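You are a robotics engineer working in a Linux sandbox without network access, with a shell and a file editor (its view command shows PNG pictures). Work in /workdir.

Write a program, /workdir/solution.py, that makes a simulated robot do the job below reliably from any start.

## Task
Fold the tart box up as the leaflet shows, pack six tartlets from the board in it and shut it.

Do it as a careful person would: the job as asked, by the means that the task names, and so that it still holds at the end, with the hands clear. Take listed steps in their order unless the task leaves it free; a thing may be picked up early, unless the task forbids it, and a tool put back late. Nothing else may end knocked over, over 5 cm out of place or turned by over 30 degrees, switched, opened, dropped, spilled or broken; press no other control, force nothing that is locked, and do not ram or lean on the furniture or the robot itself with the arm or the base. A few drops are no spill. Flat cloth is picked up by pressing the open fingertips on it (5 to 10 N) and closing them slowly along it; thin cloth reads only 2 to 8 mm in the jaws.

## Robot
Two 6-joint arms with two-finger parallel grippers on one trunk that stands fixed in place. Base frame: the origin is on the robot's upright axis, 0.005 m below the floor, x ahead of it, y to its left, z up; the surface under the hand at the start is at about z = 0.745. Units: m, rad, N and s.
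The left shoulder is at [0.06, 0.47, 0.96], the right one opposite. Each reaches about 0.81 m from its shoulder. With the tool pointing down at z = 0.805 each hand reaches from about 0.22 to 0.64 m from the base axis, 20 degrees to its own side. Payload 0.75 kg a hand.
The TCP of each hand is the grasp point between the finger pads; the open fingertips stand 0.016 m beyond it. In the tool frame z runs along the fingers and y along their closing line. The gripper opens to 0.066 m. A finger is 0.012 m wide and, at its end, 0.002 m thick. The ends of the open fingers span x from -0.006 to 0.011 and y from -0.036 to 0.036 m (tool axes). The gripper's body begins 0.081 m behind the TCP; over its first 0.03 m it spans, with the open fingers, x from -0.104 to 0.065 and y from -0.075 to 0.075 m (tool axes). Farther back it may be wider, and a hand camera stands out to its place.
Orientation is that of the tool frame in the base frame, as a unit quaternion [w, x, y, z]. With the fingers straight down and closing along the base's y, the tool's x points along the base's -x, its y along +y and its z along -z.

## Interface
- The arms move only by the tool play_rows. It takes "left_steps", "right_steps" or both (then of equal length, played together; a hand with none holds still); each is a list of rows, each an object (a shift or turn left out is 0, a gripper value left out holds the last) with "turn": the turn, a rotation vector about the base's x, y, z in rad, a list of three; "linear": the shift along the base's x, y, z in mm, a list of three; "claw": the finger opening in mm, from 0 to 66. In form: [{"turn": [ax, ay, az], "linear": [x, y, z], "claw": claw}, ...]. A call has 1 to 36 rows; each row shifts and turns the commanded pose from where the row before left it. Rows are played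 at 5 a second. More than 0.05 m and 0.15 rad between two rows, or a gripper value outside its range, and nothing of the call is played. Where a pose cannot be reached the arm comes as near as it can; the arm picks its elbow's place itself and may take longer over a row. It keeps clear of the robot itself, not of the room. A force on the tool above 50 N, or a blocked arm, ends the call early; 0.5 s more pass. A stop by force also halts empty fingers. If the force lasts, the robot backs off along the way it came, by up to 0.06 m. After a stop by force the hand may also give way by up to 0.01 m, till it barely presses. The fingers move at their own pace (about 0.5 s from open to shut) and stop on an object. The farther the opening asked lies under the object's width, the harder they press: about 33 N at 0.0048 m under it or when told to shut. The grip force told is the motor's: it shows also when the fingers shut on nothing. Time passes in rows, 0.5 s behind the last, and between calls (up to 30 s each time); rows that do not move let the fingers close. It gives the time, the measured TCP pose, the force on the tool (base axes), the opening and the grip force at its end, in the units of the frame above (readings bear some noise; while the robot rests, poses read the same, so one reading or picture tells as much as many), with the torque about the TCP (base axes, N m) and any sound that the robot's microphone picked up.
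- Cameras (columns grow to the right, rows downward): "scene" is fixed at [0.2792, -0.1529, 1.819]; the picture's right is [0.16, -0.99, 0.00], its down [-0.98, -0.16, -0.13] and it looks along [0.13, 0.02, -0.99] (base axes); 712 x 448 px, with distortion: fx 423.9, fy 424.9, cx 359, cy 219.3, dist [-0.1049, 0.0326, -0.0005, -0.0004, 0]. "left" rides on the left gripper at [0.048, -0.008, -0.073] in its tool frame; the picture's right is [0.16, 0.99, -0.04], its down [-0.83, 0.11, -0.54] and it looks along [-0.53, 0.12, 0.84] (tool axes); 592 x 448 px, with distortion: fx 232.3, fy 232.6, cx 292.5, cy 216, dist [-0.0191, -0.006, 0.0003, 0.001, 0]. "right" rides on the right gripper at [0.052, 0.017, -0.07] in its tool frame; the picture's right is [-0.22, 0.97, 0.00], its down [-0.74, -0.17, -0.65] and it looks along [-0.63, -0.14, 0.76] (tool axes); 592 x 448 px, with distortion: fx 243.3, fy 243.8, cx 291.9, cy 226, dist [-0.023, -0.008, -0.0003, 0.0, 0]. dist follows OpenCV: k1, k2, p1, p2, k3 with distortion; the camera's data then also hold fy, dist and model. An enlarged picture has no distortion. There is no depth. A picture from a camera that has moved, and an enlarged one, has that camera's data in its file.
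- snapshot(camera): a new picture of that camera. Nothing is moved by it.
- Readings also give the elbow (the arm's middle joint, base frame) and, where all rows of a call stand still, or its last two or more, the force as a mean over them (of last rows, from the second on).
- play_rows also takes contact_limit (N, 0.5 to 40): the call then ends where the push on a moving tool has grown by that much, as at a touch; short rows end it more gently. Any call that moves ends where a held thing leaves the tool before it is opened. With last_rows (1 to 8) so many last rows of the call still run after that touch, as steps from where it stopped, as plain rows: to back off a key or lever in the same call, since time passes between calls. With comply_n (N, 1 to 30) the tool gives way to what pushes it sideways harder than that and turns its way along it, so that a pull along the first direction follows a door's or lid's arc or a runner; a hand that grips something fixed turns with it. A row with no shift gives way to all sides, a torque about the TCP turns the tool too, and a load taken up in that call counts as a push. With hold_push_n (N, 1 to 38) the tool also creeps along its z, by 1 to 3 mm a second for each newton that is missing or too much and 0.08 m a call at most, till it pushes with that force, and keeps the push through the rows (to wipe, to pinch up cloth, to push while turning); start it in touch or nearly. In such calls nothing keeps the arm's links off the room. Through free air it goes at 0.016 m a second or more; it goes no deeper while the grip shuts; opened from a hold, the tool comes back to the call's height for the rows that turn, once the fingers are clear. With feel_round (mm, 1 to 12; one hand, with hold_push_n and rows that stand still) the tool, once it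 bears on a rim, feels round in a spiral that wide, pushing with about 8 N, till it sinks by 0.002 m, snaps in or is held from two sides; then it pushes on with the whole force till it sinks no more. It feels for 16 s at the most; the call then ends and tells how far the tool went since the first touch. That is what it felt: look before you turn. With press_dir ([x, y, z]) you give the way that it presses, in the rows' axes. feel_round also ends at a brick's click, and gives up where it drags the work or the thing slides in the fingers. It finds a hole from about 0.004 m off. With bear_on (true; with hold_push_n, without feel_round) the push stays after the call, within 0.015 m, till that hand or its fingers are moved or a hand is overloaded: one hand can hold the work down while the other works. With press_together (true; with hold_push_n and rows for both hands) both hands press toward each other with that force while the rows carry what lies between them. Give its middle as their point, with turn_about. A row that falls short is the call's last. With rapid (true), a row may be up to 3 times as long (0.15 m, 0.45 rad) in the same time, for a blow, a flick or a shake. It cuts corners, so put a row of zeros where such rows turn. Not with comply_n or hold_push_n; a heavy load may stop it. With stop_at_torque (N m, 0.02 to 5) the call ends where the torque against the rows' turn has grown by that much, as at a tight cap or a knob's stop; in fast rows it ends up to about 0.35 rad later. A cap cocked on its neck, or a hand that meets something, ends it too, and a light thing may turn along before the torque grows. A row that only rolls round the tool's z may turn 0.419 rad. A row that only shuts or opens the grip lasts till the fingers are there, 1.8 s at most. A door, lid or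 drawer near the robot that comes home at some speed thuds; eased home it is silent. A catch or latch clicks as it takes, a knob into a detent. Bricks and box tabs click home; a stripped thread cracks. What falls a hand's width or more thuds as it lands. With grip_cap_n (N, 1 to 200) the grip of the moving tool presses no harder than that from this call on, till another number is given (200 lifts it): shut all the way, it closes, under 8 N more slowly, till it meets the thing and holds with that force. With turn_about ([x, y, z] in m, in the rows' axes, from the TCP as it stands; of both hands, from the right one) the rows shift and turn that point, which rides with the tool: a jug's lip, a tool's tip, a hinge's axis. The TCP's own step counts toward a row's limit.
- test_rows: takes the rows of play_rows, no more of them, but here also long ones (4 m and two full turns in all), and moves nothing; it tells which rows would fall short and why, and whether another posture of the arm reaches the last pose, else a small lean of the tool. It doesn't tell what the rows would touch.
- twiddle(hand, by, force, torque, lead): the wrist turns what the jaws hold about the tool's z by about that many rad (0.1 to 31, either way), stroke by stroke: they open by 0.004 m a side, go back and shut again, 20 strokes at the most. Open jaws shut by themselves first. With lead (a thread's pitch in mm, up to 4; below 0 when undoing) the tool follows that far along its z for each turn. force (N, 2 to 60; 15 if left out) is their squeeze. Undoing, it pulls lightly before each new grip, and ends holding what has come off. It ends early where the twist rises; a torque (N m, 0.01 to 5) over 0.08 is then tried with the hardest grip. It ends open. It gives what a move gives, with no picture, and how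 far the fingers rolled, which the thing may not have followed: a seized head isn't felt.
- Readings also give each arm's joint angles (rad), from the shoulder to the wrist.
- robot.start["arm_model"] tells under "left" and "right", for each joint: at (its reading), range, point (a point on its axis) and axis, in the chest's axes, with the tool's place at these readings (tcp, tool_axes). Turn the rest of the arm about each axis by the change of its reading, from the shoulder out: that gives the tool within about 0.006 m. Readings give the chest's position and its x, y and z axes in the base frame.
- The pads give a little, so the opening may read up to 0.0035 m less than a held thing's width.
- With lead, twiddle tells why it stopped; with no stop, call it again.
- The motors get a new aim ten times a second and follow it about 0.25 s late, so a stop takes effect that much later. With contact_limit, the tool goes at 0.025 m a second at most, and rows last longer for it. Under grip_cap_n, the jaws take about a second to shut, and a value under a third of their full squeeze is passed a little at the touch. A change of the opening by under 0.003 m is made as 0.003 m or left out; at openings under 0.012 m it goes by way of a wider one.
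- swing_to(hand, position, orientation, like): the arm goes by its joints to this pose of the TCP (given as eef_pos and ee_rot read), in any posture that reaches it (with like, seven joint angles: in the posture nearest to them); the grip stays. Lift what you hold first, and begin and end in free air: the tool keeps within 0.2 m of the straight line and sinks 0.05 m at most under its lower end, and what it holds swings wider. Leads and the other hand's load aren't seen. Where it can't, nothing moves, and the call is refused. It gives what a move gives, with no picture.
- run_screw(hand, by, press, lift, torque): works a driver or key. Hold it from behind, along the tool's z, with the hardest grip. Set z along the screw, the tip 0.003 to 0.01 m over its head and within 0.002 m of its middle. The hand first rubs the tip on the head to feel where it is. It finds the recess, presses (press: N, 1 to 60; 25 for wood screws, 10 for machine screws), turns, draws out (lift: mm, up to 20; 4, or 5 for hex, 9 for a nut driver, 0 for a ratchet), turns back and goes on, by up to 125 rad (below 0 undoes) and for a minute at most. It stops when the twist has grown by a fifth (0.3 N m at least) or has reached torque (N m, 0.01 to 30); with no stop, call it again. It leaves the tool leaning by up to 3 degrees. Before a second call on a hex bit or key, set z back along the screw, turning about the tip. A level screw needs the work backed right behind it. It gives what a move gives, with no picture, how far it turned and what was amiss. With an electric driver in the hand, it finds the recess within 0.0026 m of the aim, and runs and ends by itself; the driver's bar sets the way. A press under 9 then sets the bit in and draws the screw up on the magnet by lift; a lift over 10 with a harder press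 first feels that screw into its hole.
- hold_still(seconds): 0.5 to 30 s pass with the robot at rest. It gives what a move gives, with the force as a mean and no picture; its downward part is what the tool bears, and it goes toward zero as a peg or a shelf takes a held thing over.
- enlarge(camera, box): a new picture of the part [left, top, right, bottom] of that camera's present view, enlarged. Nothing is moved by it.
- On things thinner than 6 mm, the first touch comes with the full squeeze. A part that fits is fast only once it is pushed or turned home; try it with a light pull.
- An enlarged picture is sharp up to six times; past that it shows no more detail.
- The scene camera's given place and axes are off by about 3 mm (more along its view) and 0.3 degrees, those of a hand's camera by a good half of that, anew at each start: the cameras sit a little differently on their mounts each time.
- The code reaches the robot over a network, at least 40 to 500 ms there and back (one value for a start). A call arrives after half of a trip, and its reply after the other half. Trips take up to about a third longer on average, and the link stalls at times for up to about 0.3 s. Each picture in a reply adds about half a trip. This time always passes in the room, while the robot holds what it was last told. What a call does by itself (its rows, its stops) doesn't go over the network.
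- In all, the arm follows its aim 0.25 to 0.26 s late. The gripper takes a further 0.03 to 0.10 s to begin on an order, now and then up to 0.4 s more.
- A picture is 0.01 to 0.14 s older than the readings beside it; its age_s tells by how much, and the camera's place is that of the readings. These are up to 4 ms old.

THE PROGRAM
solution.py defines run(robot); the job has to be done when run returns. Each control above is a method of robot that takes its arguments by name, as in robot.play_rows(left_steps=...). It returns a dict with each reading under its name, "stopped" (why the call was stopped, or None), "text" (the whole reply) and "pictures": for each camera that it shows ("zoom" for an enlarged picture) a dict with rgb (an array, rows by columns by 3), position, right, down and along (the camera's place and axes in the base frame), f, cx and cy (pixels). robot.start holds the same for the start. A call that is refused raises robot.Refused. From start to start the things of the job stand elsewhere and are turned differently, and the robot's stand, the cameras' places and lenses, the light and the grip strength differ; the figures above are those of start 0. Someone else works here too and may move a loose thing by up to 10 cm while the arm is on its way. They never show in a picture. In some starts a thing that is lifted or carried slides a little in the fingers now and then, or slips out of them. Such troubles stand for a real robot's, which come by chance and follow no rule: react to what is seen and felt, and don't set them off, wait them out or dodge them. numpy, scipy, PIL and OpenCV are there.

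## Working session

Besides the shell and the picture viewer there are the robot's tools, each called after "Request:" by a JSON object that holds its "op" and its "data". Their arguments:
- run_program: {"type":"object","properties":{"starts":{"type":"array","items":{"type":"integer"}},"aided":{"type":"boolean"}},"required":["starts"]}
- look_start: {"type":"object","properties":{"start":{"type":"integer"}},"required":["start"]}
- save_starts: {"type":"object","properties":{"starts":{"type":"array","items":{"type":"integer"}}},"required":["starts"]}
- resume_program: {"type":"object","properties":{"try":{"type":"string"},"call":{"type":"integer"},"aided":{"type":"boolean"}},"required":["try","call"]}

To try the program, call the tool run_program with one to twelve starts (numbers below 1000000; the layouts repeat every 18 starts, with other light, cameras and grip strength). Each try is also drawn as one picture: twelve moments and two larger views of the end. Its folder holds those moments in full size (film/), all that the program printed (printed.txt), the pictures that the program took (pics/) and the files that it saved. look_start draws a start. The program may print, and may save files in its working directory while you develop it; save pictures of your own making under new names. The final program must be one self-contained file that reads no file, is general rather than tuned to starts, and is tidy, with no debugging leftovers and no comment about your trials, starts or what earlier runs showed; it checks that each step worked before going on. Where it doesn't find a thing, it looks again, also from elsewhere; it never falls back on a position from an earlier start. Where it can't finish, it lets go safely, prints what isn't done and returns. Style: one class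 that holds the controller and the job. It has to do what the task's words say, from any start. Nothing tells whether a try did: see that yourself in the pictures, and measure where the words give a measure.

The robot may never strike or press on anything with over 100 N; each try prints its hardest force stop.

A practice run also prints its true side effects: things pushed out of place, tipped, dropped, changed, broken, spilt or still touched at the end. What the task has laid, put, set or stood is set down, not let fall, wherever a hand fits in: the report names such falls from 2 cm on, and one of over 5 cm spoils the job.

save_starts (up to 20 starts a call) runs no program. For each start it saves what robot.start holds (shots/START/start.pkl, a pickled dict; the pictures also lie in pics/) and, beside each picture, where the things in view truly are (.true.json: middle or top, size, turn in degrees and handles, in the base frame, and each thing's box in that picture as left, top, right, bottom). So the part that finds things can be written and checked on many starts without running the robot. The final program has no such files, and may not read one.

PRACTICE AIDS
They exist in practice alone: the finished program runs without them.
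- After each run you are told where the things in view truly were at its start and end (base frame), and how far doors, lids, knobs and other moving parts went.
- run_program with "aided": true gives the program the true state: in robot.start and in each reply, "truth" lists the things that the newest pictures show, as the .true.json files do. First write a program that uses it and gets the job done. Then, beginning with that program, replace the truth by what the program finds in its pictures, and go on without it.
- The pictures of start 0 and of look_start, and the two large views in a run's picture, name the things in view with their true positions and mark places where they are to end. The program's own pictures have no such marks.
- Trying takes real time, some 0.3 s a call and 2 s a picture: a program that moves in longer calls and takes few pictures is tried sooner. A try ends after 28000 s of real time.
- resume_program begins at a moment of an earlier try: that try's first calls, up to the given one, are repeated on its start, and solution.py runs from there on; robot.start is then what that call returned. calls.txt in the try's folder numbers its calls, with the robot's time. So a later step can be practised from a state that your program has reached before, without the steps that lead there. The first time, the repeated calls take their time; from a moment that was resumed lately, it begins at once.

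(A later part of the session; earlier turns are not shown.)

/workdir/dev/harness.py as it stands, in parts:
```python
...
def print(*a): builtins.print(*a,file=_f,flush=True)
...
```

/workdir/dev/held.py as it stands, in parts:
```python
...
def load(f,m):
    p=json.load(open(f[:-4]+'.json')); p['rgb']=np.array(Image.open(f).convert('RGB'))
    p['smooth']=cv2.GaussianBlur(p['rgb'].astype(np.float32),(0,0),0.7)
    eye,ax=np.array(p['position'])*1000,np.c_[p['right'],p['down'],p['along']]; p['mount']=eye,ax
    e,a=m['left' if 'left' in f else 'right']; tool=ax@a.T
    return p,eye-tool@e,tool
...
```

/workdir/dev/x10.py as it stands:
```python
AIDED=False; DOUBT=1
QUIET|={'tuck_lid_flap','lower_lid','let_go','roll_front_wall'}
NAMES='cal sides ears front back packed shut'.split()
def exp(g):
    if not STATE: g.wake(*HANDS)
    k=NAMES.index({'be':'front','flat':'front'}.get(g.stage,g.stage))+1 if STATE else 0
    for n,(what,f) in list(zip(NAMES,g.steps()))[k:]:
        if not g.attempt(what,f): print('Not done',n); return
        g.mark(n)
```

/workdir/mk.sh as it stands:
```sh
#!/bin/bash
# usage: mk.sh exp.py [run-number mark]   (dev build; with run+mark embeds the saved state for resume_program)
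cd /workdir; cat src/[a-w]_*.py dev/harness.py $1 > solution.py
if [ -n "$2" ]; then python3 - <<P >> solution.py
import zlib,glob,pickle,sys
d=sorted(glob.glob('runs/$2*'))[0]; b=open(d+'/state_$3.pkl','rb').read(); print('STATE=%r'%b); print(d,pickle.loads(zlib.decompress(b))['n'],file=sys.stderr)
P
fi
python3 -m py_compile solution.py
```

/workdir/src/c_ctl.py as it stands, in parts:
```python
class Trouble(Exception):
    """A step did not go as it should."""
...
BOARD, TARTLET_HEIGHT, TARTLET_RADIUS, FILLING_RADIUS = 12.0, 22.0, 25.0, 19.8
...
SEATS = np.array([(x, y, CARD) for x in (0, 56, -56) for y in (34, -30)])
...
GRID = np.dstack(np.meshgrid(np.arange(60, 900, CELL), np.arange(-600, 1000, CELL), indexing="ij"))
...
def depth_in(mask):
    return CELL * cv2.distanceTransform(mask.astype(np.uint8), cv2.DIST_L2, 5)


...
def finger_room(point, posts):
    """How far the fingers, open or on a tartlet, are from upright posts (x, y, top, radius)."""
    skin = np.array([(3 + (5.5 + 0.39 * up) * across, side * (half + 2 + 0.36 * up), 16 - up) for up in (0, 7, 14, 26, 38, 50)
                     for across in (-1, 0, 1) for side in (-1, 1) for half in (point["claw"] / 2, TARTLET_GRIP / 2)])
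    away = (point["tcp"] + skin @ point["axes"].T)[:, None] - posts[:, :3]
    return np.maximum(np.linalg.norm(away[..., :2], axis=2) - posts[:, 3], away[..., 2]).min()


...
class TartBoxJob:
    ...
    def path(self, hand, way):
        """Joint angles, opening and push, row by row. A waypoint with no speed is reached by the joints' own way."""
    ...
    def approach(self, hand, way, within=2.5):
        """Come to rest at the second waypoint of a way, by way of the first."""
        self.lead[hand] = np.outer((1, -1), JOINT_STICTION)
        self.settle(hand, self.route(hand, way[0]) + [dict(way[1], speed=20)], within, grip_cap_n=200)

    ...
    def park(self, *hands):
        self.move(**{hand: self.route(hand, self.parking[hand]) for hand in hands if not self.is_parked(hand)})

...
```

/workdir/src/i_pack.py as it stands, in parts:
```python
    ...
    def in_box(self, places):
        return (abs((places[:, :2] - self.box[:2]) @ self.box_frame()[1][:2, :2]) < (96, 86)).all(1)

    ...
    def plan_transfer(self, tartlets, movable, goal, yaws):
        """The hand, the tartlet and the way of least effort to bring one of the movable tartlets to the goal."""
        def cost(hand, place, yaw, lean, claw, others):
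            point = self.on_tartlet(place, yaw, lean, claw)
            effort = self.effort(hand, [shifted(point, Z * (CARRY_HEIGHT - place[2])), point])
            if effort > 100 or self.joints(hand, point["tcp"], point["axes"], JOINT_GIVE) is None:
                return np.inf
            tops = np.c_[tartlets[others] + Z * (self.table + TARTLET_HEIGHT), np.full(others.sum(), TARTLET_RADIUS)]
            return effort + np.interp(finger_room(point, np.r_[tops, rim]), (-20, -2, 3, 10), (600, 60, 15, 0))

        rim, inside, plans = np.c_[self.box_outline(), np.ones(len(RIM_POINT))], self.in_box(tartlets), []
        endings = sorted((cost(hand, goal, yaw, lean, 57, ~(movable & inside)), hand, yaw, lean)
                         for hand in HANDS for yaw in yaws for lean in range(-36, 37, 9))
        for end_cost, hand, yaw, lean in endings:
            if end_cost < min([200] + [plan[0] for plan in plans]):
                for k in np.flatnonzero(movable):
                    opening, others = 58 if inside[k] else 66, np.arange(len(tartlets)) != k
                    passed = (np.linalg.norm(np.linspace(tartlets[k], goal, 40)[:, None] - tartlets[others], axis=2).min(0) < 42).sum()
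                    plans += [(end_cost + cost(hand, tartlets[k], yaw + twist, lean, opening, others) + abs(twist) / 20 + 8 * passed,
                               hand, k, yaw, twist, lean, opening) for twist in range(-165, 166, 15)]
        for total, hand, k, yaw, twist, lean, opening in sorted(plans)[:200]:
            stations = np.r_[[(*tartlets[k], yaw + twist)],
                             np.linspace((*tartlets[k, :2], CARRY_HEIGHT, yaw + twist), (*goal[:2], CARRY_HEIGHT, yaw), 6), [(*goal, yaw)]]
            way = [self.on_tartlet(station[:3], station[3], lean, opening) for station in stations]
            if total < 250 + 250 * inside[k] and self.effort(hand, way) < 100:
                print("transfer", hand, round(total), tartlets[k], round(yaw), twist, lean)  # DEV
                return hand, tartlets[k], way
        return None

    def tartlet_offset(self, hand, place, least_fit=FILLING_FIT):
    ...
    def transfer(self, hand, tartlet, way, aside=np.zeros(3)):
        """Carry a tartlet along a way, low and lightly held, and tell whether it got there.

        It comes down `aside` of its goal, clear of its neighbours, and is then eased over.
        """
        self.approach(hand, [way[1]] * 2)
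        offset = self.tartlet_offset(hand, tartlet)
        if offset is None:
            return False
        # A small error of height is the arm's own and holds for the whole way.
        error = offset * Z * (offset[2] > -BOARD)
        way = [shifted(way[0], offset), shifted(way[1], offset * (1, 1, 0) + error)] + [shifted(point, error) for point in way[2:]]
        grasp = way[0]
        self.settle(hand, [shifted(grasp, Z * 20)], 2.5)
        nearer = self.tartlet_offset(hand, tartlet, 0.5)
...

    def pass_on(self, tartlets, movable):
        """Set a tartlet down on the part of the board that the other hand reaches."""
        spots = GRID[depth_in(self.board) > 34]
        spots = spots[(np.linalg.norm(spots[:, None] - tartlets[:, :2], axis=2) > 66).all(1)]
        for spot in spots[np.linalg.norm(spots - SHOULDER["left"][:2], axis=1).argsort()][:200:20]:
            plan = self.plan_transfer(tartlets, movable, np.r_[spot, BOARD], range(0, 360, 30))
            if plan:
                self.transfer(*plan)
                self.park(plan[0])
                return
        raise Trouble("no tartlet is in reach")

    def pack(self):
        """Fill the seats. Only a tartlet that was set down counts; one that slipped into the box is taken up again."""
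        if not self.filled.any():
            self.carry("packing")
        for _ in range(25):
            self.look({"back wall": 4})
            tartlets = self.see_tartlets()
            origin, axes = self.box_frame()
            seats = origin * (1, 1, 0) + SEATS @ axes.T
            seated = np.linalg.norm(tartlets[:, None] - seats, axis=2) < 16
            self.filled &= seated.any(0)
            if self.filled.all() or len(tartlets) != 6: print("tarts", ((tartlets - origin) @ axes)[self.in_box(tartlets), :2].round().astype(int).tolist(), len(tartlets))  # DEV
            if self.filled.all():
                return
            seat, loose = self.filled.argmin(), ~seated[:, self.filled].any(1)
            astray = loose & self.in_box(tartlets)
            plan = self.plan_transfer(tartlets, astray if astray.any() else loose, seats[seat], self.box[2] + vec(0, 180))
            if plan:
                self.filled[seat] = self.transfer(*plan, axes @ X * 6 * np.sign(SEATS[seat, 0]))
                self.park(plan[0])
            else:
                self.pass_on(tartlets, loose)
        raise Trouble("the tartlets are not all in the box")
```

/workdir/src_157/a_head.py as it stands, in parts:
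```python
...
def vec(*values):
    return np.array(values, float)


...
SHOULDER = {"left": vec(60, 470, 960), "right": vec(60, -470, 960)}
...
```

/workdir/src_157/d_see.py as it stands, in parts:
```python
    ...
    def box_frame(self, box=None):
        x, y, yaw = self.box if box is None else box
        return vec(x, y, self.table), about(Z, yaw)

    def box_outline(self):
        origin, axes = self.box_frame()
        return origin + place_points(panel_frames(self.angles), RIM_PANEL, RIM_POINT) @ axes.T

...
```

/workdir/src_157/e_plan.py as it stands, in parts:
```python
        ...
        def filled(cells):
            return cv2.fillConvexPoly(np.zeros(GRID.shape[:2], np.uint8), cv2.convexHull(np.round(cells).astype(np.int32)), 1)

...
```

```bash
cd /workdir && cp src/i_pack.py /tmp/i_pack_before.py && cat src/[a-w]_*.py | grep -v '# DEV' > /tmp/old_sol.py && python3 - <<'E'
p='src/i_pack.py'; s=open(p).read()
def rep(a,b):
    global s
    assert s.count(a)==1,a
    s=s.replace(a,b)
rep('"""The hand, the tartlet and the way of least effort to bring one of the movable tartlets to the goal."""',
    '"""The least effort to bring one of the movable tartlets to the goal, with its hand, tartlet and way. A hand that leans far holds badly."""')
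rep("return effort + np.interp(finger_room(point, np.r_[tops, rim]), (-20, -2, 3, 10), (600, 60, 15, 0))",
    "return effort + 1.5 * max(abs(lean) - 18, 0) + np.interp(finger_room(point, np.r_[tops, rim]), (-20, -2, 3, 10), (600, 90, 15, 0))")
rep("if total < 250 + 250 * inside[k] and", "if total < 320 + 220 * inside[k] and")
rep("if end_cost < min([200] +", "if end_cost < min([240] +")
rep('''                print("transfer", hand, round(total), tartlets[k], round(yaw), twist, lean)  # DEV
                return hand, tartlets[k], way
        return None
''','''                way[0]["told"] = "transfer", hand, round(total), tartlets[k], round(yaw), twist, lean  # DEV
                return total, (hand, tartlets[k], way)
        return np.inf, None
''')
rep('''        self.approach(hand, [way[1]] * 2)
''','''        print(*way[0]["told"])  # DEV
        self.approach(hand, [way[1]] * 2)
''')
a=s.index('    def pass_on('); b=s.index('    def pack(')
s=s[:a]+'''    def plan_relay(self, tartlets, movable, goal, yaws, most_effort):
        """A transfer to a spot on the board from which the other hand has an easier way to the goal, or None."""
        spots = GRID[depth_in(self.board) > 34]
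        spots = spots[(np.linalg.norm(spots[:, None] - tartlets[:, :2], axis=2) > 66).all(1)]
        for spot in spots[np.linalg.norm(spots - SHOULDER["left"][:2], axis=1).argsort()][:200:20]:
            then = np.r_[tartlets, [(*spot, BOARD)]]
            if self.plan_transfer(then, np.arange(len(then)) == len(tartlets), goal, yaws)[0] < most_effort:
                effort, plan = self.plan_transfer(tartlets, movable, then[-1], range(0, 360, 30))
                if effort < most_effort:
                    return plan
        return None

'''+s[b:]
rep('''            astray = loose & self.in_box(tartlets)
            plan = self.plan_transfer(tartlets, astray if astray.any() else loose, seats[seat], self.box[2] + vec(0, 180))
            if plan:
                self.filled[seat] = self.transfer(*plan, axes @ X * 6 * np.sign(SEATS[seat, 0]))
                self.park(plan[0])
            else:
                self.pass_on(tartlets, loose)
''','''            astray, yaws = loose & self.in_box(tartlets), self.box[2] + vec(0, 180)
            movable = astray if astray.any() else loose
            effort, direct = self.plan_transfer(tartlets, movable, seats[seat], yaws)
            relay = effort > 85 and self.plan_relay(tartlets, movable, seats[seat], yaws, effort - 25)
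            if relay:
                self.transfer(*relay)
            elif direct:
                self.filled[seat] = self.transfer(*direct, axes @ X * 6 * np.sign(SEATS[seat, 0]))
            else:
                raise Trouble("no tartlet is in reach")
            self.park((relay or direct)[0])
''')
open(p,'w').write(s)
E
cat src/[a-w]_*.py | grep -v '# DEV' > /tmp/new_sol.py
cat > dev/t_relay.py <<'E'
import sys,glob,zlib,pickle,time,numpy as np,os
from multiprocessing import Pool
sys.path.insert(0,'/tmp')
import old_sol,new_sol
def sim(a):
    d,new=a; S=new_sol if new else old_sol
    ld=lambda n:pickle.loads(zlib.decompress(open(f'{d}/state_{n}.pkl','rb').read()))
    g=S.TartBoxJob.__new__(S.TartBoxJob); g.__dict__.update(ld('packed' if os.path.exists(d+'/state_packed.pkl') else 'end'))
    L=pickle.load(open(d+'/log.pkl','rb')); n0=ld('back')['n']
    e=[x for x in L if x['n']>n0 and x['pic']['camera']=='scene'][3]; g.motors=lambda h:e['motors'][h]
    T=[x['state']['tarts'] for x in L if x['n']<=e['n'] and len(x['state'].get('tarts',()))==6][-1]
    T=np.array([[t['centre'][0]*1000+g.t0[0],t['centre'][1]*1000+g.t0[1],12] for t in T])
    o,ax=g.box_frame(); seats=o*(1,1,0)+S.SEATS@ax.T; yaws=g.box[2]+S.vec(0,180); out=[]; k=0; t0=time.time(); leans=[]; rooms=[]
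    for _ in range(14):
        if k==6: break
        loose=~g.in_box(T); relay=None
        if new:
            eff,plan=g.plan_transfer(T,loose,seats[k],yaws); relay=eff>85 and g.plan_relay(T,loose,seats[k],yaws,eff-25)
        else:
            plan=g.plan_transfer(T,loose,seats[k],yaws)
            if not plan:
                got=[]; g.transfer=lambda *p:got.append(p); g.park=lambda *h:0
                try: g.pass_on(T,loose); relay=got[0]
                except S.Trouble: pass
        p=relay or plan
        if not p: out.append('FAIL'); break
        j=np.linalg.norm(T-p[1],axis=1).argmin(); w=p[2][-1]; lean=round(np.degrees(np.arccos(min(1,-w['axes'][2,2])))); leans.append(lean)
        posts=np.r_[np.c_[np.delete(T,j,0)+S.Z*(g.table+22),np.full(5,25.)],np.c_[g.box_outline(),np.ones(len(S.RIM_POINT))]]
        rooms.append(min(S.finger_room(p[2][0],posts),S.finger_room(dict(w,claw=57),posts)))
        T[j]=w['tcp']-w['axes'][:,2]*(10.5-16)+w['axes'][:,0]*3-S.Z*(g.table+15.5) if relay else seats[k]; T[j,2]=round(T[j,2],3); k+=not relay
        out.append(('>' if relay else '')+p[0][0]+str(lean))
    return ' '.join(out),time.time()-t0,leans,min(rooms)
if __name__=='__main__':
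    ds=[d for n in sys.argv[1:] for d in sorted(glob.glob(f'runs/{n}_*')) if os.path.exists(d+'/state_back.pkl')]
    with Pool(os.cpu_count()) as P: R=P.map(sim,[(d,n) for d in ds for n in (0,1)])
    for i,d in enumerate(ds): print(d[5:],'%-36s room %4.1f | %-44s room %4.1f %3.0fs'%(R[2*i][0],R[2*i][3],R[2*i+1][0],R[2*i+1][3],R[2*i+1][1]))
    for n in (0,1): print(np.unique(sum((r[2] for r in R[n::2]),[]),return_counts=True))
E
OMP_NUM_THREADS=1 timeout 560 python3 dev/t_relay.py 157 161
```

```text
157_start312 l9 l9 l36 l36 >r18 l9 >r18 l9        room  1.9 | l9 l9 >r18 l9 >r18 l9 >r18 l9 >r18 l9        room  3.5  14s
157_start325 r0 r0 r18 r0 r0 r0                   room  3.3 | r0 r0 r18 r0 r0 r0                           room  3.3   8s
157_start326 r0 r0 r9 r0 r0 r0                    room  3.5 | r0 r0 r9 r0 r0 r0                            room  3.5   8s
157_start327 r0 r0 r9 r0 r0 r0                    room  3.5 | r0 r0 r9 r0 r0 r0                            room  3.5  10s
157_start328 l0 l9 l18 l36 l36 >r0 l0             room -0.6 | l0 l9 l18 >r0 l0 >r0 l0 >r0 l0               room  3.4  19s
157_start329 r9 r0 r27 r0 r0 r0                   room  3.5 | r9 r0 r18 r0 r0 r0                           room  3.5   9s
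157_start330 l9 l18 l36 l36 l36 r18               room  1.3 | l9 l9 >r9 l9 >r9 l9 >r9 l9 >r18 l9           room  3.5  16s
157_start331 r0 r0 r18 r0 r0 r0                   room  3.5 | r0 r0 r18 r0 r0 r0                           room  3.5   9s
157_start332 r18 r0 l36 r9 r9 r0                  room  3.5 | r18 r0 l27 r9 r9 r0                          room  3.5  13s
157_start333 l0 l9 l9 l27 l36 >r0 l0              room  0.3 | l0 l9 l9 l18 >r0 l0 >r0 l0                   room  0.7  14s
157_start334 l18 r0 >r0 l27 r9 r18 r0             room  1.7 | l18 r0 >r0 l27 r9 r18 r0                     room  1.7  17s
157_start335 l0 l0 l0 l9 l18 l36                  room  1.9 | l0 l0 l0 l9 l18 >r18 l0                      room  3.5   7s
161_start312 l9 l9 l36 l36 l36 r18                room  0.7 | l9 l9 >r0 l0 >r0 l0 >r0 l0 >r9 l0            room  3.5  19s
161_start403 r0 r0 r18 r0 r0 r0                   room  3.5 | r0 r0 r18 r0 r0 r0                           room  3.5   8s
161_start405 l0 l9 l9 l27 l36 >r0 l0              room  1.8 | l0 l9 l9 l18 >r0 l0 >r0 l0                   room  2.8  11s
161_start406 l18 r9 l36 r27 r36 r0                room  0.4 | l18 r9 >r0 l27 r18 >r0 l18 r0                room  0.4  21s
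161_start409 l9 l36 >r0 l9 >r0 l9 >r0 l9 r36      room  0.5 | l9 >r0 l9 >r0 l9 >r0 l9 >r0 l9 >r18 l9       room  3.5  16s
161_start411 r0 r0 r9 r9 r18 r36                  room  1.9 | r0 r0 r9 r9 r18 >r18 r9                      room  3.5   5s
161_start412 l9 l0 l9 l27 l36 r18                 room  0.8 | l9 l0 l9 >r0 l0 >r0 l0 >r9 l0                room  3.5  15s
161_start413 l9 l27 l36 l36 >r0 l9 r18            room -0.1 | l9 >r0 l9 l18 >r0 l9 >r18 l9 >l27 l9         room  3.5  14s
(array([ 0,  9, 18, 27, 36]), array([54, 30, 17,  7, 22]))
(array([ 0,  9, 18, 27]), array([79, 48, 25,  4]))
```

```bash
cd /workdir && python3 - <<'E'
p='src/i_pack.py'; s=open(p).read()
def rep(a,b):
    global s
    assert s.count(a)==1,a
    s=s.replace(a,b)
rep("from which the other hand has an easier way to the goal, or None.","from which the way to the goal is easier, or None.")
rep("then = np.r_[tartlets, [(*spot, BOARD)]]","then = np.r_[tartlets[~(movable & self.in_box(tartlets))], [(*spot, BOARD)]]")
rep("np.arange(len(then)) == len(tartlets), goal","np.arange(len(then)) == len(then) - 1, goal")
open(p,'w').write(s)
E
cat src/[a-w]_*.py | grep -v '# DEV' > /tmp/new_sol.py; OMP_NUM_THREADS=1 timeout 500 python3 dev/t_relay.py 161 | tail -4; sed -i 's/DOUBT=1/DOUBT=0/' dev/x10.py && ./mk.sh dev/x10.py && echo built
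```

```text
161_start412 l9 l0 l9 l27 l36 r18                 room  0.8 | l9 l0 l9 >r0 l0 >r0 l0 >r9 l0                room  3.5  15s
161_start413 l9 l27 l36 l36 >r0 l9 r18            room -0.1 | l9 >r0 l9 l18 >r0 l9 >r18 l9 >l27 l9         room  3.5  16s
(array([ 0,  9, 18, 27, 36]), array([16, 15,  6,  4, 12]))
(array([ 0,  9, 18, 27]), array([34, 23, 10,  2]))
built
```

Request:
{"op": "run_program", "data": {"starts": [312,413,409,412,330,414,415,416], "aided": true}}

```text
start 312: the program ran to its end; ended at 3303 s after 1725 calls; force stops 0; side effects: tartlet broken; tartlet was let fall 5 cm into its place; picture: runs/162_start312/film.png
truly, at the start (base frame, m): tart box middle [0.462, 0.301, 0.735], turned -6.0 degrees; tartlet middle [0.402, -0.023, 0.757], turned 88.0 degrees; tart box inside top [0.462, 0.302, 0.737], turned -6.0 degrees; tartlet middle [0.363, -0.078, 0.757], turned 148.0 degrees; tartlet middle [0.385, -0.172, 0.757], turned -105.0 degrees; tartlet middle [0.499, -0.056, 0.757], turned 116.0 degrees; tartlet middle [0.438, -0.12, 0.757], turned 15.0 degrees; tartlet middle [0.33, -0.142, 0.757], turned 54.0 degrees; tart box left front ear middle [0.332, 0.201, 0.735], turned to -0.0 degrees (shut 90.0, open 0.0); tart box front wall middle [0.451, 0.191, 0.735], turned to -0.0 degrees (shut 90.0, open 0.0); tart box wall top middle [0.449, 0.164, 0.735], turned to -0.0 degrees (shut 90.0, open 0.0); board middle [0.396, -0.104, 0.74], turned 142.0 degrees; tart box inner wall middle [0.446, 0.138, 0.735], turned to 0.0 degrees (shut 90.0, open 0.0); tart box left side middle [0.342, 0.312, 0.735], turned to 0.0 degrees (shut 90.0, open 0.0); tart box right front ear middle [0.57, 0.177, 0.735], turned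 to -0.0 degrees (shut 90.0, open 0.0); tart box left back ear middle [0.353, 0.422, 0.735], turned to 0.0 degrees (shut 90.0, open 0.0)
truly, at the end (base frame, m): tart box middle [0.379, 0.143, 0.735], turned 7.0 degrees; tartlet middle [0.363, 0.175, 0.748], turned 177.0 degrees; tart box inside top [0.379, 0.144, 0.737], turned 7.0 degrees; tartlet middle [0.377, 0.117, 0.748], turned 42.0 degrees; tartlet middle [0.431, 0.186, 0.748], turned 149.0 degrees; tartlet middle [0.437, 0.121, 0.748], turned 153.0 degrees; tartlet middle [0.38, 0.082, 0.772], turned 88.0 degrees; tartlet middle [0.519, -0.073, 0.757], turned 112.0 degrees; tart box lid flap middle [0.343, 0.42, 0.84], turned to 63.2 degrees (shut 90.0, open 0.0); tart box left lid wing middle [0.263, 0.329, 0.806], turned to 93.5 degrees (shut 90.0, open 0.0); tart box lid middle [0.353, 0.345, 0.788], turned to -1.5 degrees (shut 90.0, open 0.0); tart box right lid wing middle [0.444, 0.352, 0.806], turned to 93.7 degrees (shut 90.0, open 0.0)
truly, parts that move: tart box left front ear turns from 90 (shut) to 0 (open) degrees: -0 at the start, -1 to 150.6 on the way, 89.6 at the end; tart box front wall turns from 90 (shut) to 0 (open) degrees: -0 at the start, -0.2 to 90.4 on the way, 89.4 at the end; tart box wall top turns from 90 (shut) to 0 (open) degrees: -0 at the start, -0.1 to 96.5 on the way, 93.9 at the end; tart box inner wall turns from 90 (shut) to 0 (open) degrees: 0 at the start, 0 to 109.1 on the way, 85.2 at the end; tart box left side turns from 90 (shut) to 0 (open) degrees: 0 at the start, 0 to 113.3 on the way, 89.6 at the end; tart box right front ear turns from 90 (shut) to 0 (open) degrees: -0 at the start, -2.8 to 154 on the way, 89.6 at the end; tart box left back ear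 turns from 90 (shut) to 0 (open) degrees: 0 at the start, -1.1 to 90.7 on the way, 82.9 at the end; tart box left lid wing turns from 90 (shut) to 0 (open) degrees: 0 at the start, 0 to 172 on the way, 93.5 at the end

start 413: the program ran to its end; ended at 1518 s after 765 calls; force stops 0; side effects: none; picture: runs/162_start413/film.png
truly, at the start (base frame, m): tart box middle [0.432, 0.256, 0.732], turned 14.0 degrees; tartlet middle [0.551, 0.006, 0.753], turned -65.0 degrees; tart box inside top [0.432, 0.258, 0.734], turned 14.0 degrees; tartlet middle [0.366, -0.059, 0.753], turned -174.0 degrees; tartlet middle [0.399, -0.138, 0.753], turned -171.0 degrees; tartlet middle [0.558, -0.094, 0.753], turned 148.0 degrees; tartlet middle [0.477, -0.106, 0.753], turned -106.0 degrees; tartlet middle [0.448, -0.043, 0.753], turned 5.0 degrees; board middle [0.474, -0.059, 0.737], turned -71.0 degrees; tart box left side middle [0.316, 0.227, 0.732], turned to 0.0 degrees (shut 90.0, open 0.0); tart box left front ear middle [0.343, 0.118, 0.732], turned to -0.0 degrees (shut 90.0, open 0.0); tart box front wall middle [0.459, 0.15, 0.732], turned to -0.0 degrees (shut 90.0, open 0.0); tart box left back ear middle [0.289, 0.333, 0.732], turned to 0.0 degrees (shut 90.0, open 0.0); tart box wall top middle [0.466, 0.123, 0.732], turned to -0.0 degrees (shut 90.0, open 0.0); tart box back wall middle [0.405, 0.363, 0.732], turned to -0.0 degrees (shut 90.0, open 0.0); tart box inner wall middle [0.472, 0.098, 0.732], turned to 0.0 degrees (shut 90.0, open 0.0)
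truly, at the end (base frame, m): tart box middle [0.361, 0.118, 0.732], turned 10.0 degrees; tartlet middle [0.354, 0.151, 0.744], turned -129.0 degrees; tart box inside top [0.36, 0.12, 0.734], turned 10.0 degrees; tartlet middle [0.368, 0.088, 0.744], turned -159.0 degrees; tartlet middle [0.41, 0.162, 0.744], turned 36.0 degrees; tartlet middle [0.421, 0.099, 0.744], turned -90.0 degrees; tartlet middle [0.302, 0.141, 0.744], turned 157.0 degrees; tartlet middle [0.312, 0.08, 0.744], turned -36.0 degrees
truly, parts that move: tart box left side turns from 90 (shut) to 0 (open) degrees: 0 at the start, 0 to 126.7 on the way, 89.2 at the end; tart box left front ear turns from 90 (shut) to 0 (open) degrees: -0 at the start, -1.2 to 152.2 on the way, 89.6 at the end; tart box front wall turns from 90 (shut) to 0 (open) degrees: -0 at the start, -0 to 90.8 on the way, 89.4 at the end; tart box left back ear turns from 90 (shut) to 0 (open) degrees: 0 at the start, -1.1 to 90 on the way, 90 at the end; tart box wall top turns from 90 (shut) to 0 (open) degrees: -0 at the start, -0.1 to 97.5 on the way, 83.7 at the end; tart box back wall turns from 90 (shut) to 0 (open) degrees: -0 at the start, -1.8 to 90.5 on the way, 90.5 at the end; tart box inner wall turns from 90 (shut) to 0 (open) degrees: 0 at the start, 0 to 107.7 on the way, 95.3 at the end; tart box lid flap turns from 90 (shut) to 0 (open) degrees: 0 at the start, 0 to 124.5 on the way, 85.5 at the end

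start 409: the program ran to its end; ended at 1725 s after 793 calls; force stops 0; side effects: none; picture: runs/162_start409/film.png
truly, at the start (base frame, m): tart box middle [0.41, 0.185, 0.734], turned 2.0 degrees; tartlet middle [0.46, -0.077, 0.755], turned -155.0 degrees; tart box inside top [0.41, 0.186, 0.736], turned 2.0 degrees; tartlet middle [0.536, -0.173, 0.755], turned 121.0 degrees; tartlet middle [0.547, -0.06, 0.755], turned 45.0 degrees; tartlet middle [0.446, -0.147, 0.755], turned -62.0 degrees; tartlet middle [0.377, -0.162, 0.755], turned -76.0 degrees; tartlet middle [0.396, -0.04, 0.755], turned -115.0 degrees; tart box left side middle [0.29, 0.18, 0.734], turned to 0.0 degrees (shut 90.0, open 0.0); tart box left front ear middle [0.294, 0.068, 0.734], turned to -0.0 degrees (shut 90.0, open 0.0); tart box front wall middle [0.414, 0.075, 0.734], turned to -0.0 degrees (shut 90.0, open 0.0); board middle [0.462, -0.109, 0.739], turned -98.0 degrees; tart box wall top middle [0.415, 0.048, 0.734], turned to -0.0 degrees (shut 90.0, open 0.0); tart box inner wall middle [0.416, 0.021, 0.734], turned to 0.0 degrees (shut 90.0, open 0.0); tart box left back ear middle [0.286, 0.29, 0.734], turned to 0.0 degrees (shut 90.0, open 0.0); tart box back wall middle [0.406, 0.295, 0.734], turned to -0.0 degrees (shut 90.0, open 0.0)
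truly, at the end (base frame, m): tart box middle [0.381, 0.095, 0.734], turned 2.0 degrees; tartlet middle [0.379, 0.128, 0.746], turned 154.0 degrees; tart box inside top [0.381, 0.097, 0.736], turned 2.0 degrees; tartlet middle [0.38, 0.066, 0.746], turned 129.0 degrees; tartlet middle [0.431, 0.131, 0.746], turned 23.0 degrees; tartlet middle [0.436, 0.067, 0.746], turned -3.0 degrees; tartlet middle [0.328, 0.127, 0.746], turned -169.0 degrees; tartlet middle [0.327, 0.064, 0.746], turned 119.0 degrees
truly, parts that move: tart box left side turns from 90 (shut) to 0 (open) degrees: 0 at the start, 0 to 114.4 on the way, 89.6 at the end; tart box left front ear turns from 90 (shut) to 0 (open) degrees: -0 at the start, -9 to 153.2 on the way, 89.6 at the end; tart box front wall turns from 90 (shut) to 0 (open) degrees: -0 at the start, -1.5 to 90.5 on the way, 89.4 at the end; tart box wall top turns from 90 (shut) to 0 (open) degrees: -0 at the start, -0.2 to 97.4 on the way, 93.6 at the end; tart box inner wall turns from 90 (shut) to 0 (open) degrees: 0 at the start, 0 to 110.2 on the way, 85.5 at the end; tart box left back ear turns from 90 (shut) to 0 (open) degrees: 0 at the start, -9.2 to 90.5 on the way, 90 at the end; tart box back wall turns from 90 (shut) to 0 (open) degrees: -0 at the start, -1.8 to 90.5 on the way, 90.5 at the end; tart box lid flap turns from 90 (shut) to 0 (open) degrees: 0 at the start, 0 to 114.5 on the way, 85.1 at the end

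start 412: the program ran to its end; ended at 1442 s after 651 calls; force stops 0; side effects: none; picture: runs/162_start412/film.png
truly, at the start (base frame, m): tart box middle [0.372, 0.431, 0.75], turned -5.0 degrees; tartlet middle [0.435, -0.114, 0.771], turned -11.0 degrees; tart box inside top [0.372, 0.433, 0.752], turned -5.0 degrees; tartlet middle [0.513, -0.052, 0.771], turned 74.0 degrees; tartlet middle [0.328, -0.144, 0.771], turned -139.0 degrees; tartlet middle [0.299, -0.076, 0.771], turned 89.0 degrees; tartlet middle [0.463, 0.014, 0.771], turned -50.0 degrees; tartlet middle [0.399, -0.009, 0.771], turned -6.0 degrees; board middle [0.41, -0.069, 0.755], turned -65.0 degrees; tart box inner wall middle [0.358, 0.268, 0.75], turned to 0.0 degrees (shut 90.0, open 0.0); tart box wall top middle [0.36, 0.294, 0.75], turned to -0.0 degrees (shut 90.0, open 0.0); tart box front wall middle [0.362, 0.321, 0.75], turned to -0.0 degrees (shut 90.0, open 0.0); tart box left front ear middle [0.243, 0.329, 0.75], turned to -0.0 degrees (shut 90.0, open 0.0); tart box right front ear middle [0.482, 0.309, 0.75], turned to -0.0 degrees (shut 90.0, open 0.0); tart box left side middle [0.252, 0.441, 0.75], turned to 0.0 degrees (shut 90.0, open 0.0); tart box right side middle [0.491, 0.421, 0.75], turned to 0.0 degrees (shut 90.0, open 0.0)
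truly, at the end (base frame, m): tart box middle [0.35, 0.129, 0.75], turned 9.0 degrees; tartlet middle [0.343, 0.163, 0.762], turned 23.0 degrees; tart box inside top [0.35, 0.131, 0.752], turned 9.0 degrees; tartlet middle [0.353, 0.1, 0.762], turned 118.0 degrees; tartlet middle [0.402, 0.172, 0.762], turned 9.0 degrees; tartlet middle [0.409, 0.108, 0.762], turned -12.0 degrees; tartlet middle [0.288, 0.154, 0.762], turned -141.0 degrees; tartlet middle [0.298, 0.089, 0.762], turned 13.0 degrees
truly, parts that move: tart box inner wall turns from 90 (shut) to 0 (open) degrees: 0 at the start, 0 to 109.4 on the way, 85.3 at the end; tart box wall top turns from 90 (shut) to 0 (open) degrees: -0 at the start, -0.1 to 98.1 on the way, 93.8 at the end; tart box front wall turns from 90 (shut) to 0 (open) degrees: -0 at the start, -3.5 to 90.7 on the way, 89.4 at the end; tart box left front ear turns from 90 (shut) to 0 (open) degrees: -0 at the start, -1 to 154 on the way, 89.6 at the end; tart box right front ear turns from 90 (shut) to 0 (open) degrees: -0 at the start, -1 to 150.8 on the way, 89.6 at the end; tart box left side turns from 90 (shut) to 0 (open) degrees: 0 at the start, 0 to 124.1 on the way, 89.6 at the end; tart box right side turns from 90 (shut) to 0 (open) degrees: 0 at the start, 0 to 131.9 on the way, 89.7 at the end; tart box left lid wing turns from 90 (shut) to 0 (open) degrees: 0 at the start, 0 to 169.8 on the way, 91.1 at the end

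start 330: the program ran to its end; ended at 1572 s after 699 calls; force stops 0; side effects: none; picture: runs/162_start330/film.png
truly, at the start (base frame, m): tart box middle [0.462, 0.301, 0.735], turned -6.0 degrees; tartlet middle [0.402, -0.023, 0.757], turned 88.0 degrees; tart box inside top [0.462, 0.302, 0.737], turned -6.0 degrees; tartlet middle [0.363, -0.078, 0.757], turned 148.0 degrees; tartlet middle [0.385, -0.172, 0.757], turned -105.0 degrees; tartlet middle [0.499, -0.056, 0.757], turned 116.0 degrees; tartlet middle [0.438, -0.12, 0.757], turned 15.0 degrees; tartlet middle [0.33, -0.142, 0.757], turned 54.0 degrees; board middle [0.396, -0.104, 0.74], turned 142.0 degrees; tart box left front ear middle [0.332, 0.201, 0.735], turned to -0.0 degrees (shut 90.0, open 0.0); tart box inner wall middle [0.446, 0.138, 0.735], turned to 0.0 degrees (shut 90.0, open 0.0); tart box wall top middle [0.449, 0.164, 0.735], turned to -0.0 degrees (shut 90.0, open 0.0); tart box front wall middle [0.451, 0.191, 0.735], turned to -0.0 degrees (shut 90.0, open 0.0); tart box left side middle [0.342, 0.312, 0.735], turned to 0.0 degrees (shut 90.0, open 0.0); tart box right front ear middle [0.57, 0.177, 0.735], turned to -0.0 degrees (shut 90.0, open 0.0); tart box left back ear middle [0.353, 0.422, 0.735], turned to 0.0 degrees (shut 90.0, open 0.0)
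truly, at the end (base frame, m): tart box middle [0.363, 0.125, 0.735], turned 8.0 degrees; tartlet middle [0.355, 0.165, 0.748], turned 177.0 degrees; tart box inside top [0.363, 0.127, 0.737], turned 8.0 degrees; tartlet middle [0.364, 0.099, 0.748], turned -152.0 degrees; tartlet middle [0.417, 0.168, 0.748], turned 88.0 degrees; tartlet middle [0.42, 0.103, 0.748], turned -45.0 degrees; tartlet middle [0.305, 0.153, 0.748], turned 144.0 degrees; tartlet middle [0.31, 0.087, 0.748], turned -154.0 degrees
truly, parts that move: tart box left front ear turns from 90 (shut) to 0 (open) degrees: -0 at the start, -1 to 151.7 on the way, 89.6 at the end; tart box inner wall turns from 90 (shut) to 0 (open) degrees: 0 at the start, 0 to 108.6 on the way, 85.2 at the end; tart box wall top turns from 90 (shut) to 0 (open) degrees: -0 at the start, -0.2 to 97.4 on the way, 94 at the end; tart box front wall turns from 90 (shut) to 0 (open) degrees: -0 at the start, -0.9 to 90.5 on the way, 89.4 at the end; tart box left side turns from 90 (shut) to 0 (open) degrees: 0 at the start, 0 to 117.9 on the way, 89.6 at the end; tart box right front ear turns from 90 (shut) to 0 (open) degrees: -0 at the start, -1.1 to 152.3 on the way, 89.6 at the end; tart box left back ear turns from 90 (shut) to 0 (open) degrees: 0 at the start, -1.1 to 90 on the way, 90 at the end; tart box left lid wing turns from 90 (shut) to 0 (open) degrees: 0 at the start, 0 to 172 on the way, 93.5 at the end

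start 414: the program ran to its end; ended at 1240 s after 537 calls; force stops 0; side effects: none; picture: runs/162_start414/film.png
truly, at the start (base frame, m): tart box middle [0.489, 0.026, 0.746], turned 1.0 degrees; tartlet middle [0.425, -0.313, 0.768], turned 105.0 degrees; tart box inside top [0.489, 0.028, 0.748], turned 1.0 degrees; tartlet middle [0.349, -0.245, 0.768], turned 62.0 degrees; tartlet middle [0.51, -0.229, 0.768], turned 155.0 degrees; tartlet middle [0.356, -0.321, 0.768], turned 125.0 degrees; tartlet middle [0.518, -0.314, 0.768], turned 135.0 degrees; tartlet middle [0.426, -0.248, 0.768], turned 60.0 degrees; tart box left side middle [0.369, 0.024, 0.746], turned to 0.0 degrees (shut 90.0, open 0.0); tart box left back ear middle [0.366, 0.133, 0.746], turned to 0.0 degrees (shut 90.0, open 0.0); tart box left front ear middle [0.372, -0.089, 0.746], turned to -0.0 degrees (shut 90.0, open 0.0); board middle [0.438, -0.294, 0.751], turned 87.0 degrees; tart box back wall middle [0.486, 0.137, 0.746], turned to -0.0 degrees (shut 90.0, open 0.0); tart box front wall middle [0.491, -0.084, 0.746], turned to -0.0 degrees (shut 90.0, open 0.0); tart box left lid wing middle [0.374, 0.242, 0.746], turned to 0.0 degrees (shut 90.0, open 0.0); tart box wall top middle [0.492, -0.111, 0.746], turned to -0.0 degrees (shut 90.0, open 0.0)
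truly, at the end (base frame, m): tart box middle [0.388, -0.053, 0.746], turned -3.0 degrees; tart box inside top [0.388, -0.052, 0.748], turned -3.0 degrees; board middle [0.438, -0.294, 0.751], turned 87.0 degrees
truly, parts that move: tart box left side turns from 90 (shut) to 0 (open) degrees: 0 at the start, 0 to 120.2 on the way, 89.7 at the end; tart box left back ear turns from 90 (shut) to 0 (open) degrees: 0 at the start, -1.2 to 100.5 on the way, 90.5 at the end; tart box left front ear turns from 90 (shut) to 0 (open) degrees: -0 at the start, -1.1 to 152.4 on the way, 89.6 at the end; tart box back wall turns from 90 (shut) to 0 (open) degrees: -0 at the start, -1.8 to 90.5 on the way, 90.5 at the end; tart box front wall turns from 90 (shut) to 0 (open) degrees: -0 at the start, -2.3 to 90.2 on the way, 89.4 at the end; tart box left lid wing turns from 90 (shut) to 0 (open) degrees: 0 at the start, 0 to 172 on the way, 93.5 at the end; tart box wall top turns from 90 (shut) to 0 (open) degrees: -0 at the start, -0.1 to 97.1 on the way, 94.6 at the end; tart box lid flap turns from 90 (shut) to 0 (open) degrees: 0 at the start, 0 to 124.8 on the way, 85.2 at the end

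start 415: the program ran to its end; ended at 1252 s after 566 calls; force stops 0; side effects: none; picture: runs/162_start415/film.png
truly, at the start (base frame, m): tart box middle [0.391, 0.235, 0.742], turned 10.0 degrees; tartlet middle [0.488, -0.198, 0.763], turned -54.0 degrees; tart box inside top [0.391, 0.237, 0.743], turned 10.0 degrees; tartlet middle [0.394, -0.262, 0.763], turned 91.0 degrees; tartlet middle [0.463, -0.292, 0.763], turned -55.0 degrees; tartlet middle [0.383, -0.202, 0.763], turned 24.0 degrees; tartlet middle [0.312, -0.253, 0.763], turned -78.0 degrees; tartlet middle [0.317, -0.185, 0.763], turned 72.0 degrees; board middle [0.388, -0.228, 0.746], turned 83.0 degrees; tart box left front ear middle [0.292, 0.104, 0.742], turned to -0.0 degrees (shut 90.0, open 0.0); tart box inner wall middle [0.419, 0.074, 0.742], turned to 0.0 degrees (shut 90.0, open 0.0); tart box wall top middle [0.415, 0.1, 0.742], turned to -0.0 degrees (shut 90.0, open 0.0); tart box front wall middle [0.41, 0.126, 0.742], turned to -0.0 degrees (shut 90.0, open 0.0); tart box left side middle [0.273, 0.215, 0.742], turned to 0.0 degrees (shut 90.0, open 0.0); tart box right front ear middle [0.529, 0.145, 0.742], turned to -0.0 degrees (shut 90.0, open 0.0); tart box left back ear middle [0.254, 0.323, 0.742], turned to 0.0 degrees (shut 90.0, open 0.0)
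truly, at the end (base frame, m): tart box middle [0.385, -0.049, 0.742], turned -4.0 degrees; board middle [0.388, -0.229, 0.746], turned 83.0 degrees
truly, parts that move: tart box left front ear turns from 90 (shut) to 0 (open) degrees: -0 at the start, -1.2 to 150.2 on the way, 89.6 at the end; tart box inner wall turns from 90 (shut) to 0 (open) degrees: 0 at the start, 0 to 109.8 on the way, 96.8 at the end; tart box wall top turns from 90 (shut) to 0 (open) degrees: -0 at the start, -0.1 to 97.7 on the way, 82.3 at the end; tart box front wall turns from 90 (shut) to 0 (open) degrees: -0 at the start, -1.3 to 90.3 on the way, 89.4 at the end; tart box left side turns from 90 (shut) to 0 (open) degrees: 0 at the start, 0 to 110.5 on the way, 89.9 at the end; tart box right front ear turns from 90 (shut) to 0 (open) degrees: -0 at the start, -1.2 to 150.7 on the way, 89.6 at the end; tart box left back ear turns from 90 (shut) to 0 (open) degrees: 0 at the start, -1.3 to 91.5 on the way, 90.6 at the end; tart box lid flap turns from 90 (shut) to 0 (open) degrees: 0 at the start, 0 to 143.2 on the way, 87.4 at the end

start 416: the program ran to its end; ended at 1347 s after 583 calls; force stops 0; side effects: none; picture: runs/162_start416/film.png
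truly, at the start (base frame, m): tart box middle [0.428, 0.078, 0.745], turned -5.0 degrees; tartlet middle [0.351, -0.295, 0.766], turned 111.0 degrees; tart box inside top [0.428, 0.08, 0.747], turned -5.0 degrees; tartlet middle [0.441, -0.307, 0.766], turned 89.0 degrees; tartlet middle [0.535, -0.261, 0.766], turned 10.0 degrees; tartlet middle [0.457, -0.24, 0.766], turned 149.0 degrees; tartlet middle [0.39, -0.235, 0.766], turned -42.0 degrees; tartlet middle [0.519, -0.362, 0.766], turned 107.0 degrees; tart box left front ear middle [0.298, -0.022, 0.745], turned to -0.0 degrees (shut 90.0, open 0.0); tart box left side middle [0.308, 0.09, 0.745], turned to 0.0 degrees (shut 90.0, open 0.0); tart box front wall middle [0.417, -0.031, 0.745], turned to -0.0 degrees (shut 90.0, open 0.0); tart box wall top middle [0.415, -0.058, 0.745], turned to -0.0 degrees (shut 90.0, open 0.0); tart box inner wall middle [0.412, -0.084, 0.745], turned to 0.0 degrees (shut 90.0, open 0.0); board middle [0.453, -0.285, 0.75], turned -110.0 degrees; tart box left back ear middle [0.318, 0.199, 0.745], turned to 0.0 degrees (shut 90.0, open 0.0); tart box back wall middle [0.438, 0.188, 0.745], turned to -0.0 degrees (shut 90.0, open 0.0)
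truly, at the end (base frame, m): tart box middle [0.374, -0.041, 0.745], turned -1.0 degrees; tart box inside top [0.374, -0.04, 0.747], turned -1.0 degrees; board middle [0.453, -0.285, 0.75], turned -110.0 degrees
truly, parts that move: tart box left front ear turns from 90 (shut) to 0 (open) degrees: -0 at the start, -1.1 to 153.3 on the way, 89.6 at the end; tart box left side turns from 90 (shut) to 0 (open) degrees: 0 at the start, 0 to 124.5 on the way, 89.6 at the end; tart box front wall turns from 90 (shut) to 0 (open) degrees: -0 at the start, -1.2 to 91.5 on the way, 89.4 at the end; tart box wall top turns from 90 (shut) to 0 (open) degrees: -0 at the start, -0.2 to 93.9 on the way, 93.7 at the end; tart box inner wall turns from 90 (shut) to 0 (open) degrees: 0 at the start, 0 to 110.1 on the way, 85.4 at the end; tart box left back ear turns from 90 (shut) to 0 (open) degrees: 0 at the start, -1.1 to 90.1 on the way, 90.1 at the end; tart box back wall turns from 90 (shut) to 0 (open) degrees: -0 at the start, -1.8 to 90.5 on the way, 90.5 at the end; tart box lid flap turns from 90 (shut) to 0 (open) degrees: 0 at the start, 0 to 135.3 on the way, 87 at the end
```

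```bash
cd /workdir; cat > dev/picks.py <<'E'
import glob,re,sys
for d in sorted(glob.glob(f'runs/{sys.argv[1]}_*')):
    whole=open(d+'/out.txt').read(); t=whole.split('== mark back')[-1]; row=[]
    for part in re.split(r'\n(?=transfer (?:left|right))',t)[1:]:
        h=part.split('\n')[0].split(); r=[float(x) for x in re.findall(r'rises \d+ (\S+)',part)]
        f=re.findall(r'holds (\d+) \S+ \S+ (\S+) (\S+)',part)
        row.append(f'{h[1][0]}{h[-1]}'+('?' if not f else 'x@'+f[-1][0] if r and r[-1]<=.4 else '+'))
    print(d[-3:],' '.join(row[:30]),'|',[l[:70] for l in whole.split('\n') if l.startswith(('Trouble','Not done','== mark shut'))])
E
python3 dev/picks.py 162; sed -n '/== mark back/,$p' runs/162_start312/out.txt | grep -v "holds_tartlet:\|look\|^offset" | sed 's/the held thing left the tool; the commanded pose is now the measured one/LEFT/' | cut -c1-120 | head -70
```

```text
312 l-9x@455 l-9+ l9+ r-9x@528 r-9x@550 r-9x@572 r-9x@596 l-9x@623 l0x@646 l0x@669 l0x@692 l0x@718 l0+ r-9x@763 r-9x@785 r-9+ l-9x@837 l-9x@861 l-9x@888 l-9x@912 l0+ r-9+ l-9x@981 l-9+ l-9x@1028 l-9x@1054 l-9x@1077 l-9x@1097 l-9+ l-9x@1147 | ['Trouble packing the tartlets: the tartlets are not all in the box', 'Trouble packing the tartlets: the tartlets are not all in the box', 'Trouble packing the tartlets: the tartlets are not all in the box', 'Not done packed']
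330 l-9+ l9+ r-9+ l-9+ r-9+ l-9+ r-9+ l-9+ r-18+ l-9+ | ['== mark shut 699 t=1572']
409 l9+ r0+ l9x@449 l9+ r0+ l-9? r0+ l-9+ r0+ l-9x@594 l-9+ r0x@643 r-9+ l-9+ r-18+ l-9+ | ['== mark shut 793 t=1724']
412 l0+ l-9+ l-9+ r0+ l0+ r0+ l0+ r9+ l0+ | ['== mark shut 651 t=1442']
413 l9+ r0+ l-9+ l-18+ r0+ l-9+ r-18+ l-9+ l-27+ l-9+ | ['== mark shut 765 t=1518']
414 r0+ r0+ r-9+ r0+ r0+ r0+ | ['== mark shut 537 t=1240']
415 r0+ r0+ r-18+ r0+ r0+ r0+ | ['== mark shut 566 t=1252']
416 r0? r0x@397 r0+ r0+ r-9+ r0+ r0+ r0+ | ['== mark shut 583 t=1347']
== mark back 430 t=1028
goal packing [356.  136.    7.5] [16.]
transfer left 27 [402. -20.  12.] 7 -90 -9
  !! ['stopped in row 8 (left hand): LEFT']
  !! ['stopped (left hand): LEFT']
holds 455 False 0.79 44.1 0.0 44
rises 457 0.05 20
transfer left 27 [401. -18.  12.] 7 -90 -9
  !! ['stopped in row 7 (left hand): LEFT']
holds 476 True 0.43 43.9 0.5 39
holds 479 True 0.39 44.1 0.2 33
transfer left 62 [363. -75.  12.] 7 105 9
  !! ['stopped in row 8 (left hand): LEFT']
holds 503 True 0.4 44.1 0.8 45
holds 505 True 0.51 44.1 0.5 33
transfer right 20 [ 439. -117.   12.] 90 0 -9
  !! ['stopped in row 8 (right hand): LEFT']
holds 526 True 0.51 44.3 1.0 43
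holds 528 False 0.43 43.9 0.0 42
rises 530 0.05 18
transfer right 20 [ 440. -116.   12.] 90 0 -9
  !! ['stopped in row 8 (right hand): LEFT']
holds 548 True 0.41 44.1 0.5 41
holds 550 False 0.45 43.9 0.0 41
rises 552 -0.02 25
transfer right 20 [ 440. -114.   12.] 90 0 -9
  !! ['stopped in row 8 (right hand): LEFT']
holds 570 True 0.36 44.1 1.0 42
holds 572 False 0.43 43.7 0.1 43
rises 574 0.07 20
transfer right 20 [ 444. -112.   12.] 90 0 -9
  !! ['stopped in row 8 (right hand): LEFT']
holds 594 True 0.39 43.9 0.9 38
holds 596 True 0.8 43.7 0.0 39
rises 598 -0.01 24
transfer left 39 [420.   6.  12.] 7 -75 -9
  !! ['stopped in row 8 (left hand): LEFT']
holds 619 True 0.49 44.1 0.4 40
holds 623 True 0.79 43.9 0.1 33
rises 625 -0.05 21
transfer left 23 [416.7 171.8   3.2] 7 0 0
  !! ['stopped in row 7 (left hand): LEFT']
holds 644 True 0.47 44.3 0.7 34
holds 646 True 0.84 44.1 0.1 35
rises 648 -0.05 22
transfer left 36 [416.7 179.9   3.2] 7 0 0
  !! ['stopped in row 8 (left hand): LEFT']
holds 667 True 0.47 44.1 0.5 34
holds 669 False 0.78 43.9 0.0 36
rises 671 -0.05 21
transfer left 79 [409.7 196.    3.2] 7 45 0
  !! ['stopped in row 8 (left hand): LEFT']
holds 692 True 0.83 44.1 0.1 35
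rises 694 -0.11 21
transfer left 65 [413.7 204.1   3.2] 8 60 0
  !! ['stopped in row 8 (left hand): LEFT']
holds 715 True 0.5 44.1 0.9 33
holds 718 False 0.85 43.9 0.0 35
rises 720 -0.11 19
transfer left 24 [413.7 173.8   3.2] 7 0 0
  !! ['stopped in row 8 (left hand): LEFT']
holds 739 True 0.47 44.1 0.5 32
holds 741 True 0.5 44.1 0.8 36
transfer right 20 [ 386. -169.   12.] 0 0 -9
  !! ['stopped in row 8 (right hand): LEFT']
holds 761 True 0.5 43.9 1.0 41
holds 763 False 0.46 43.7 0.1 42
rises 765 0.01 19
transfer right 20 [ 397. -121.   12.] 30 0 -9
holds 780 True 0.52 44.3 0.6 40
```

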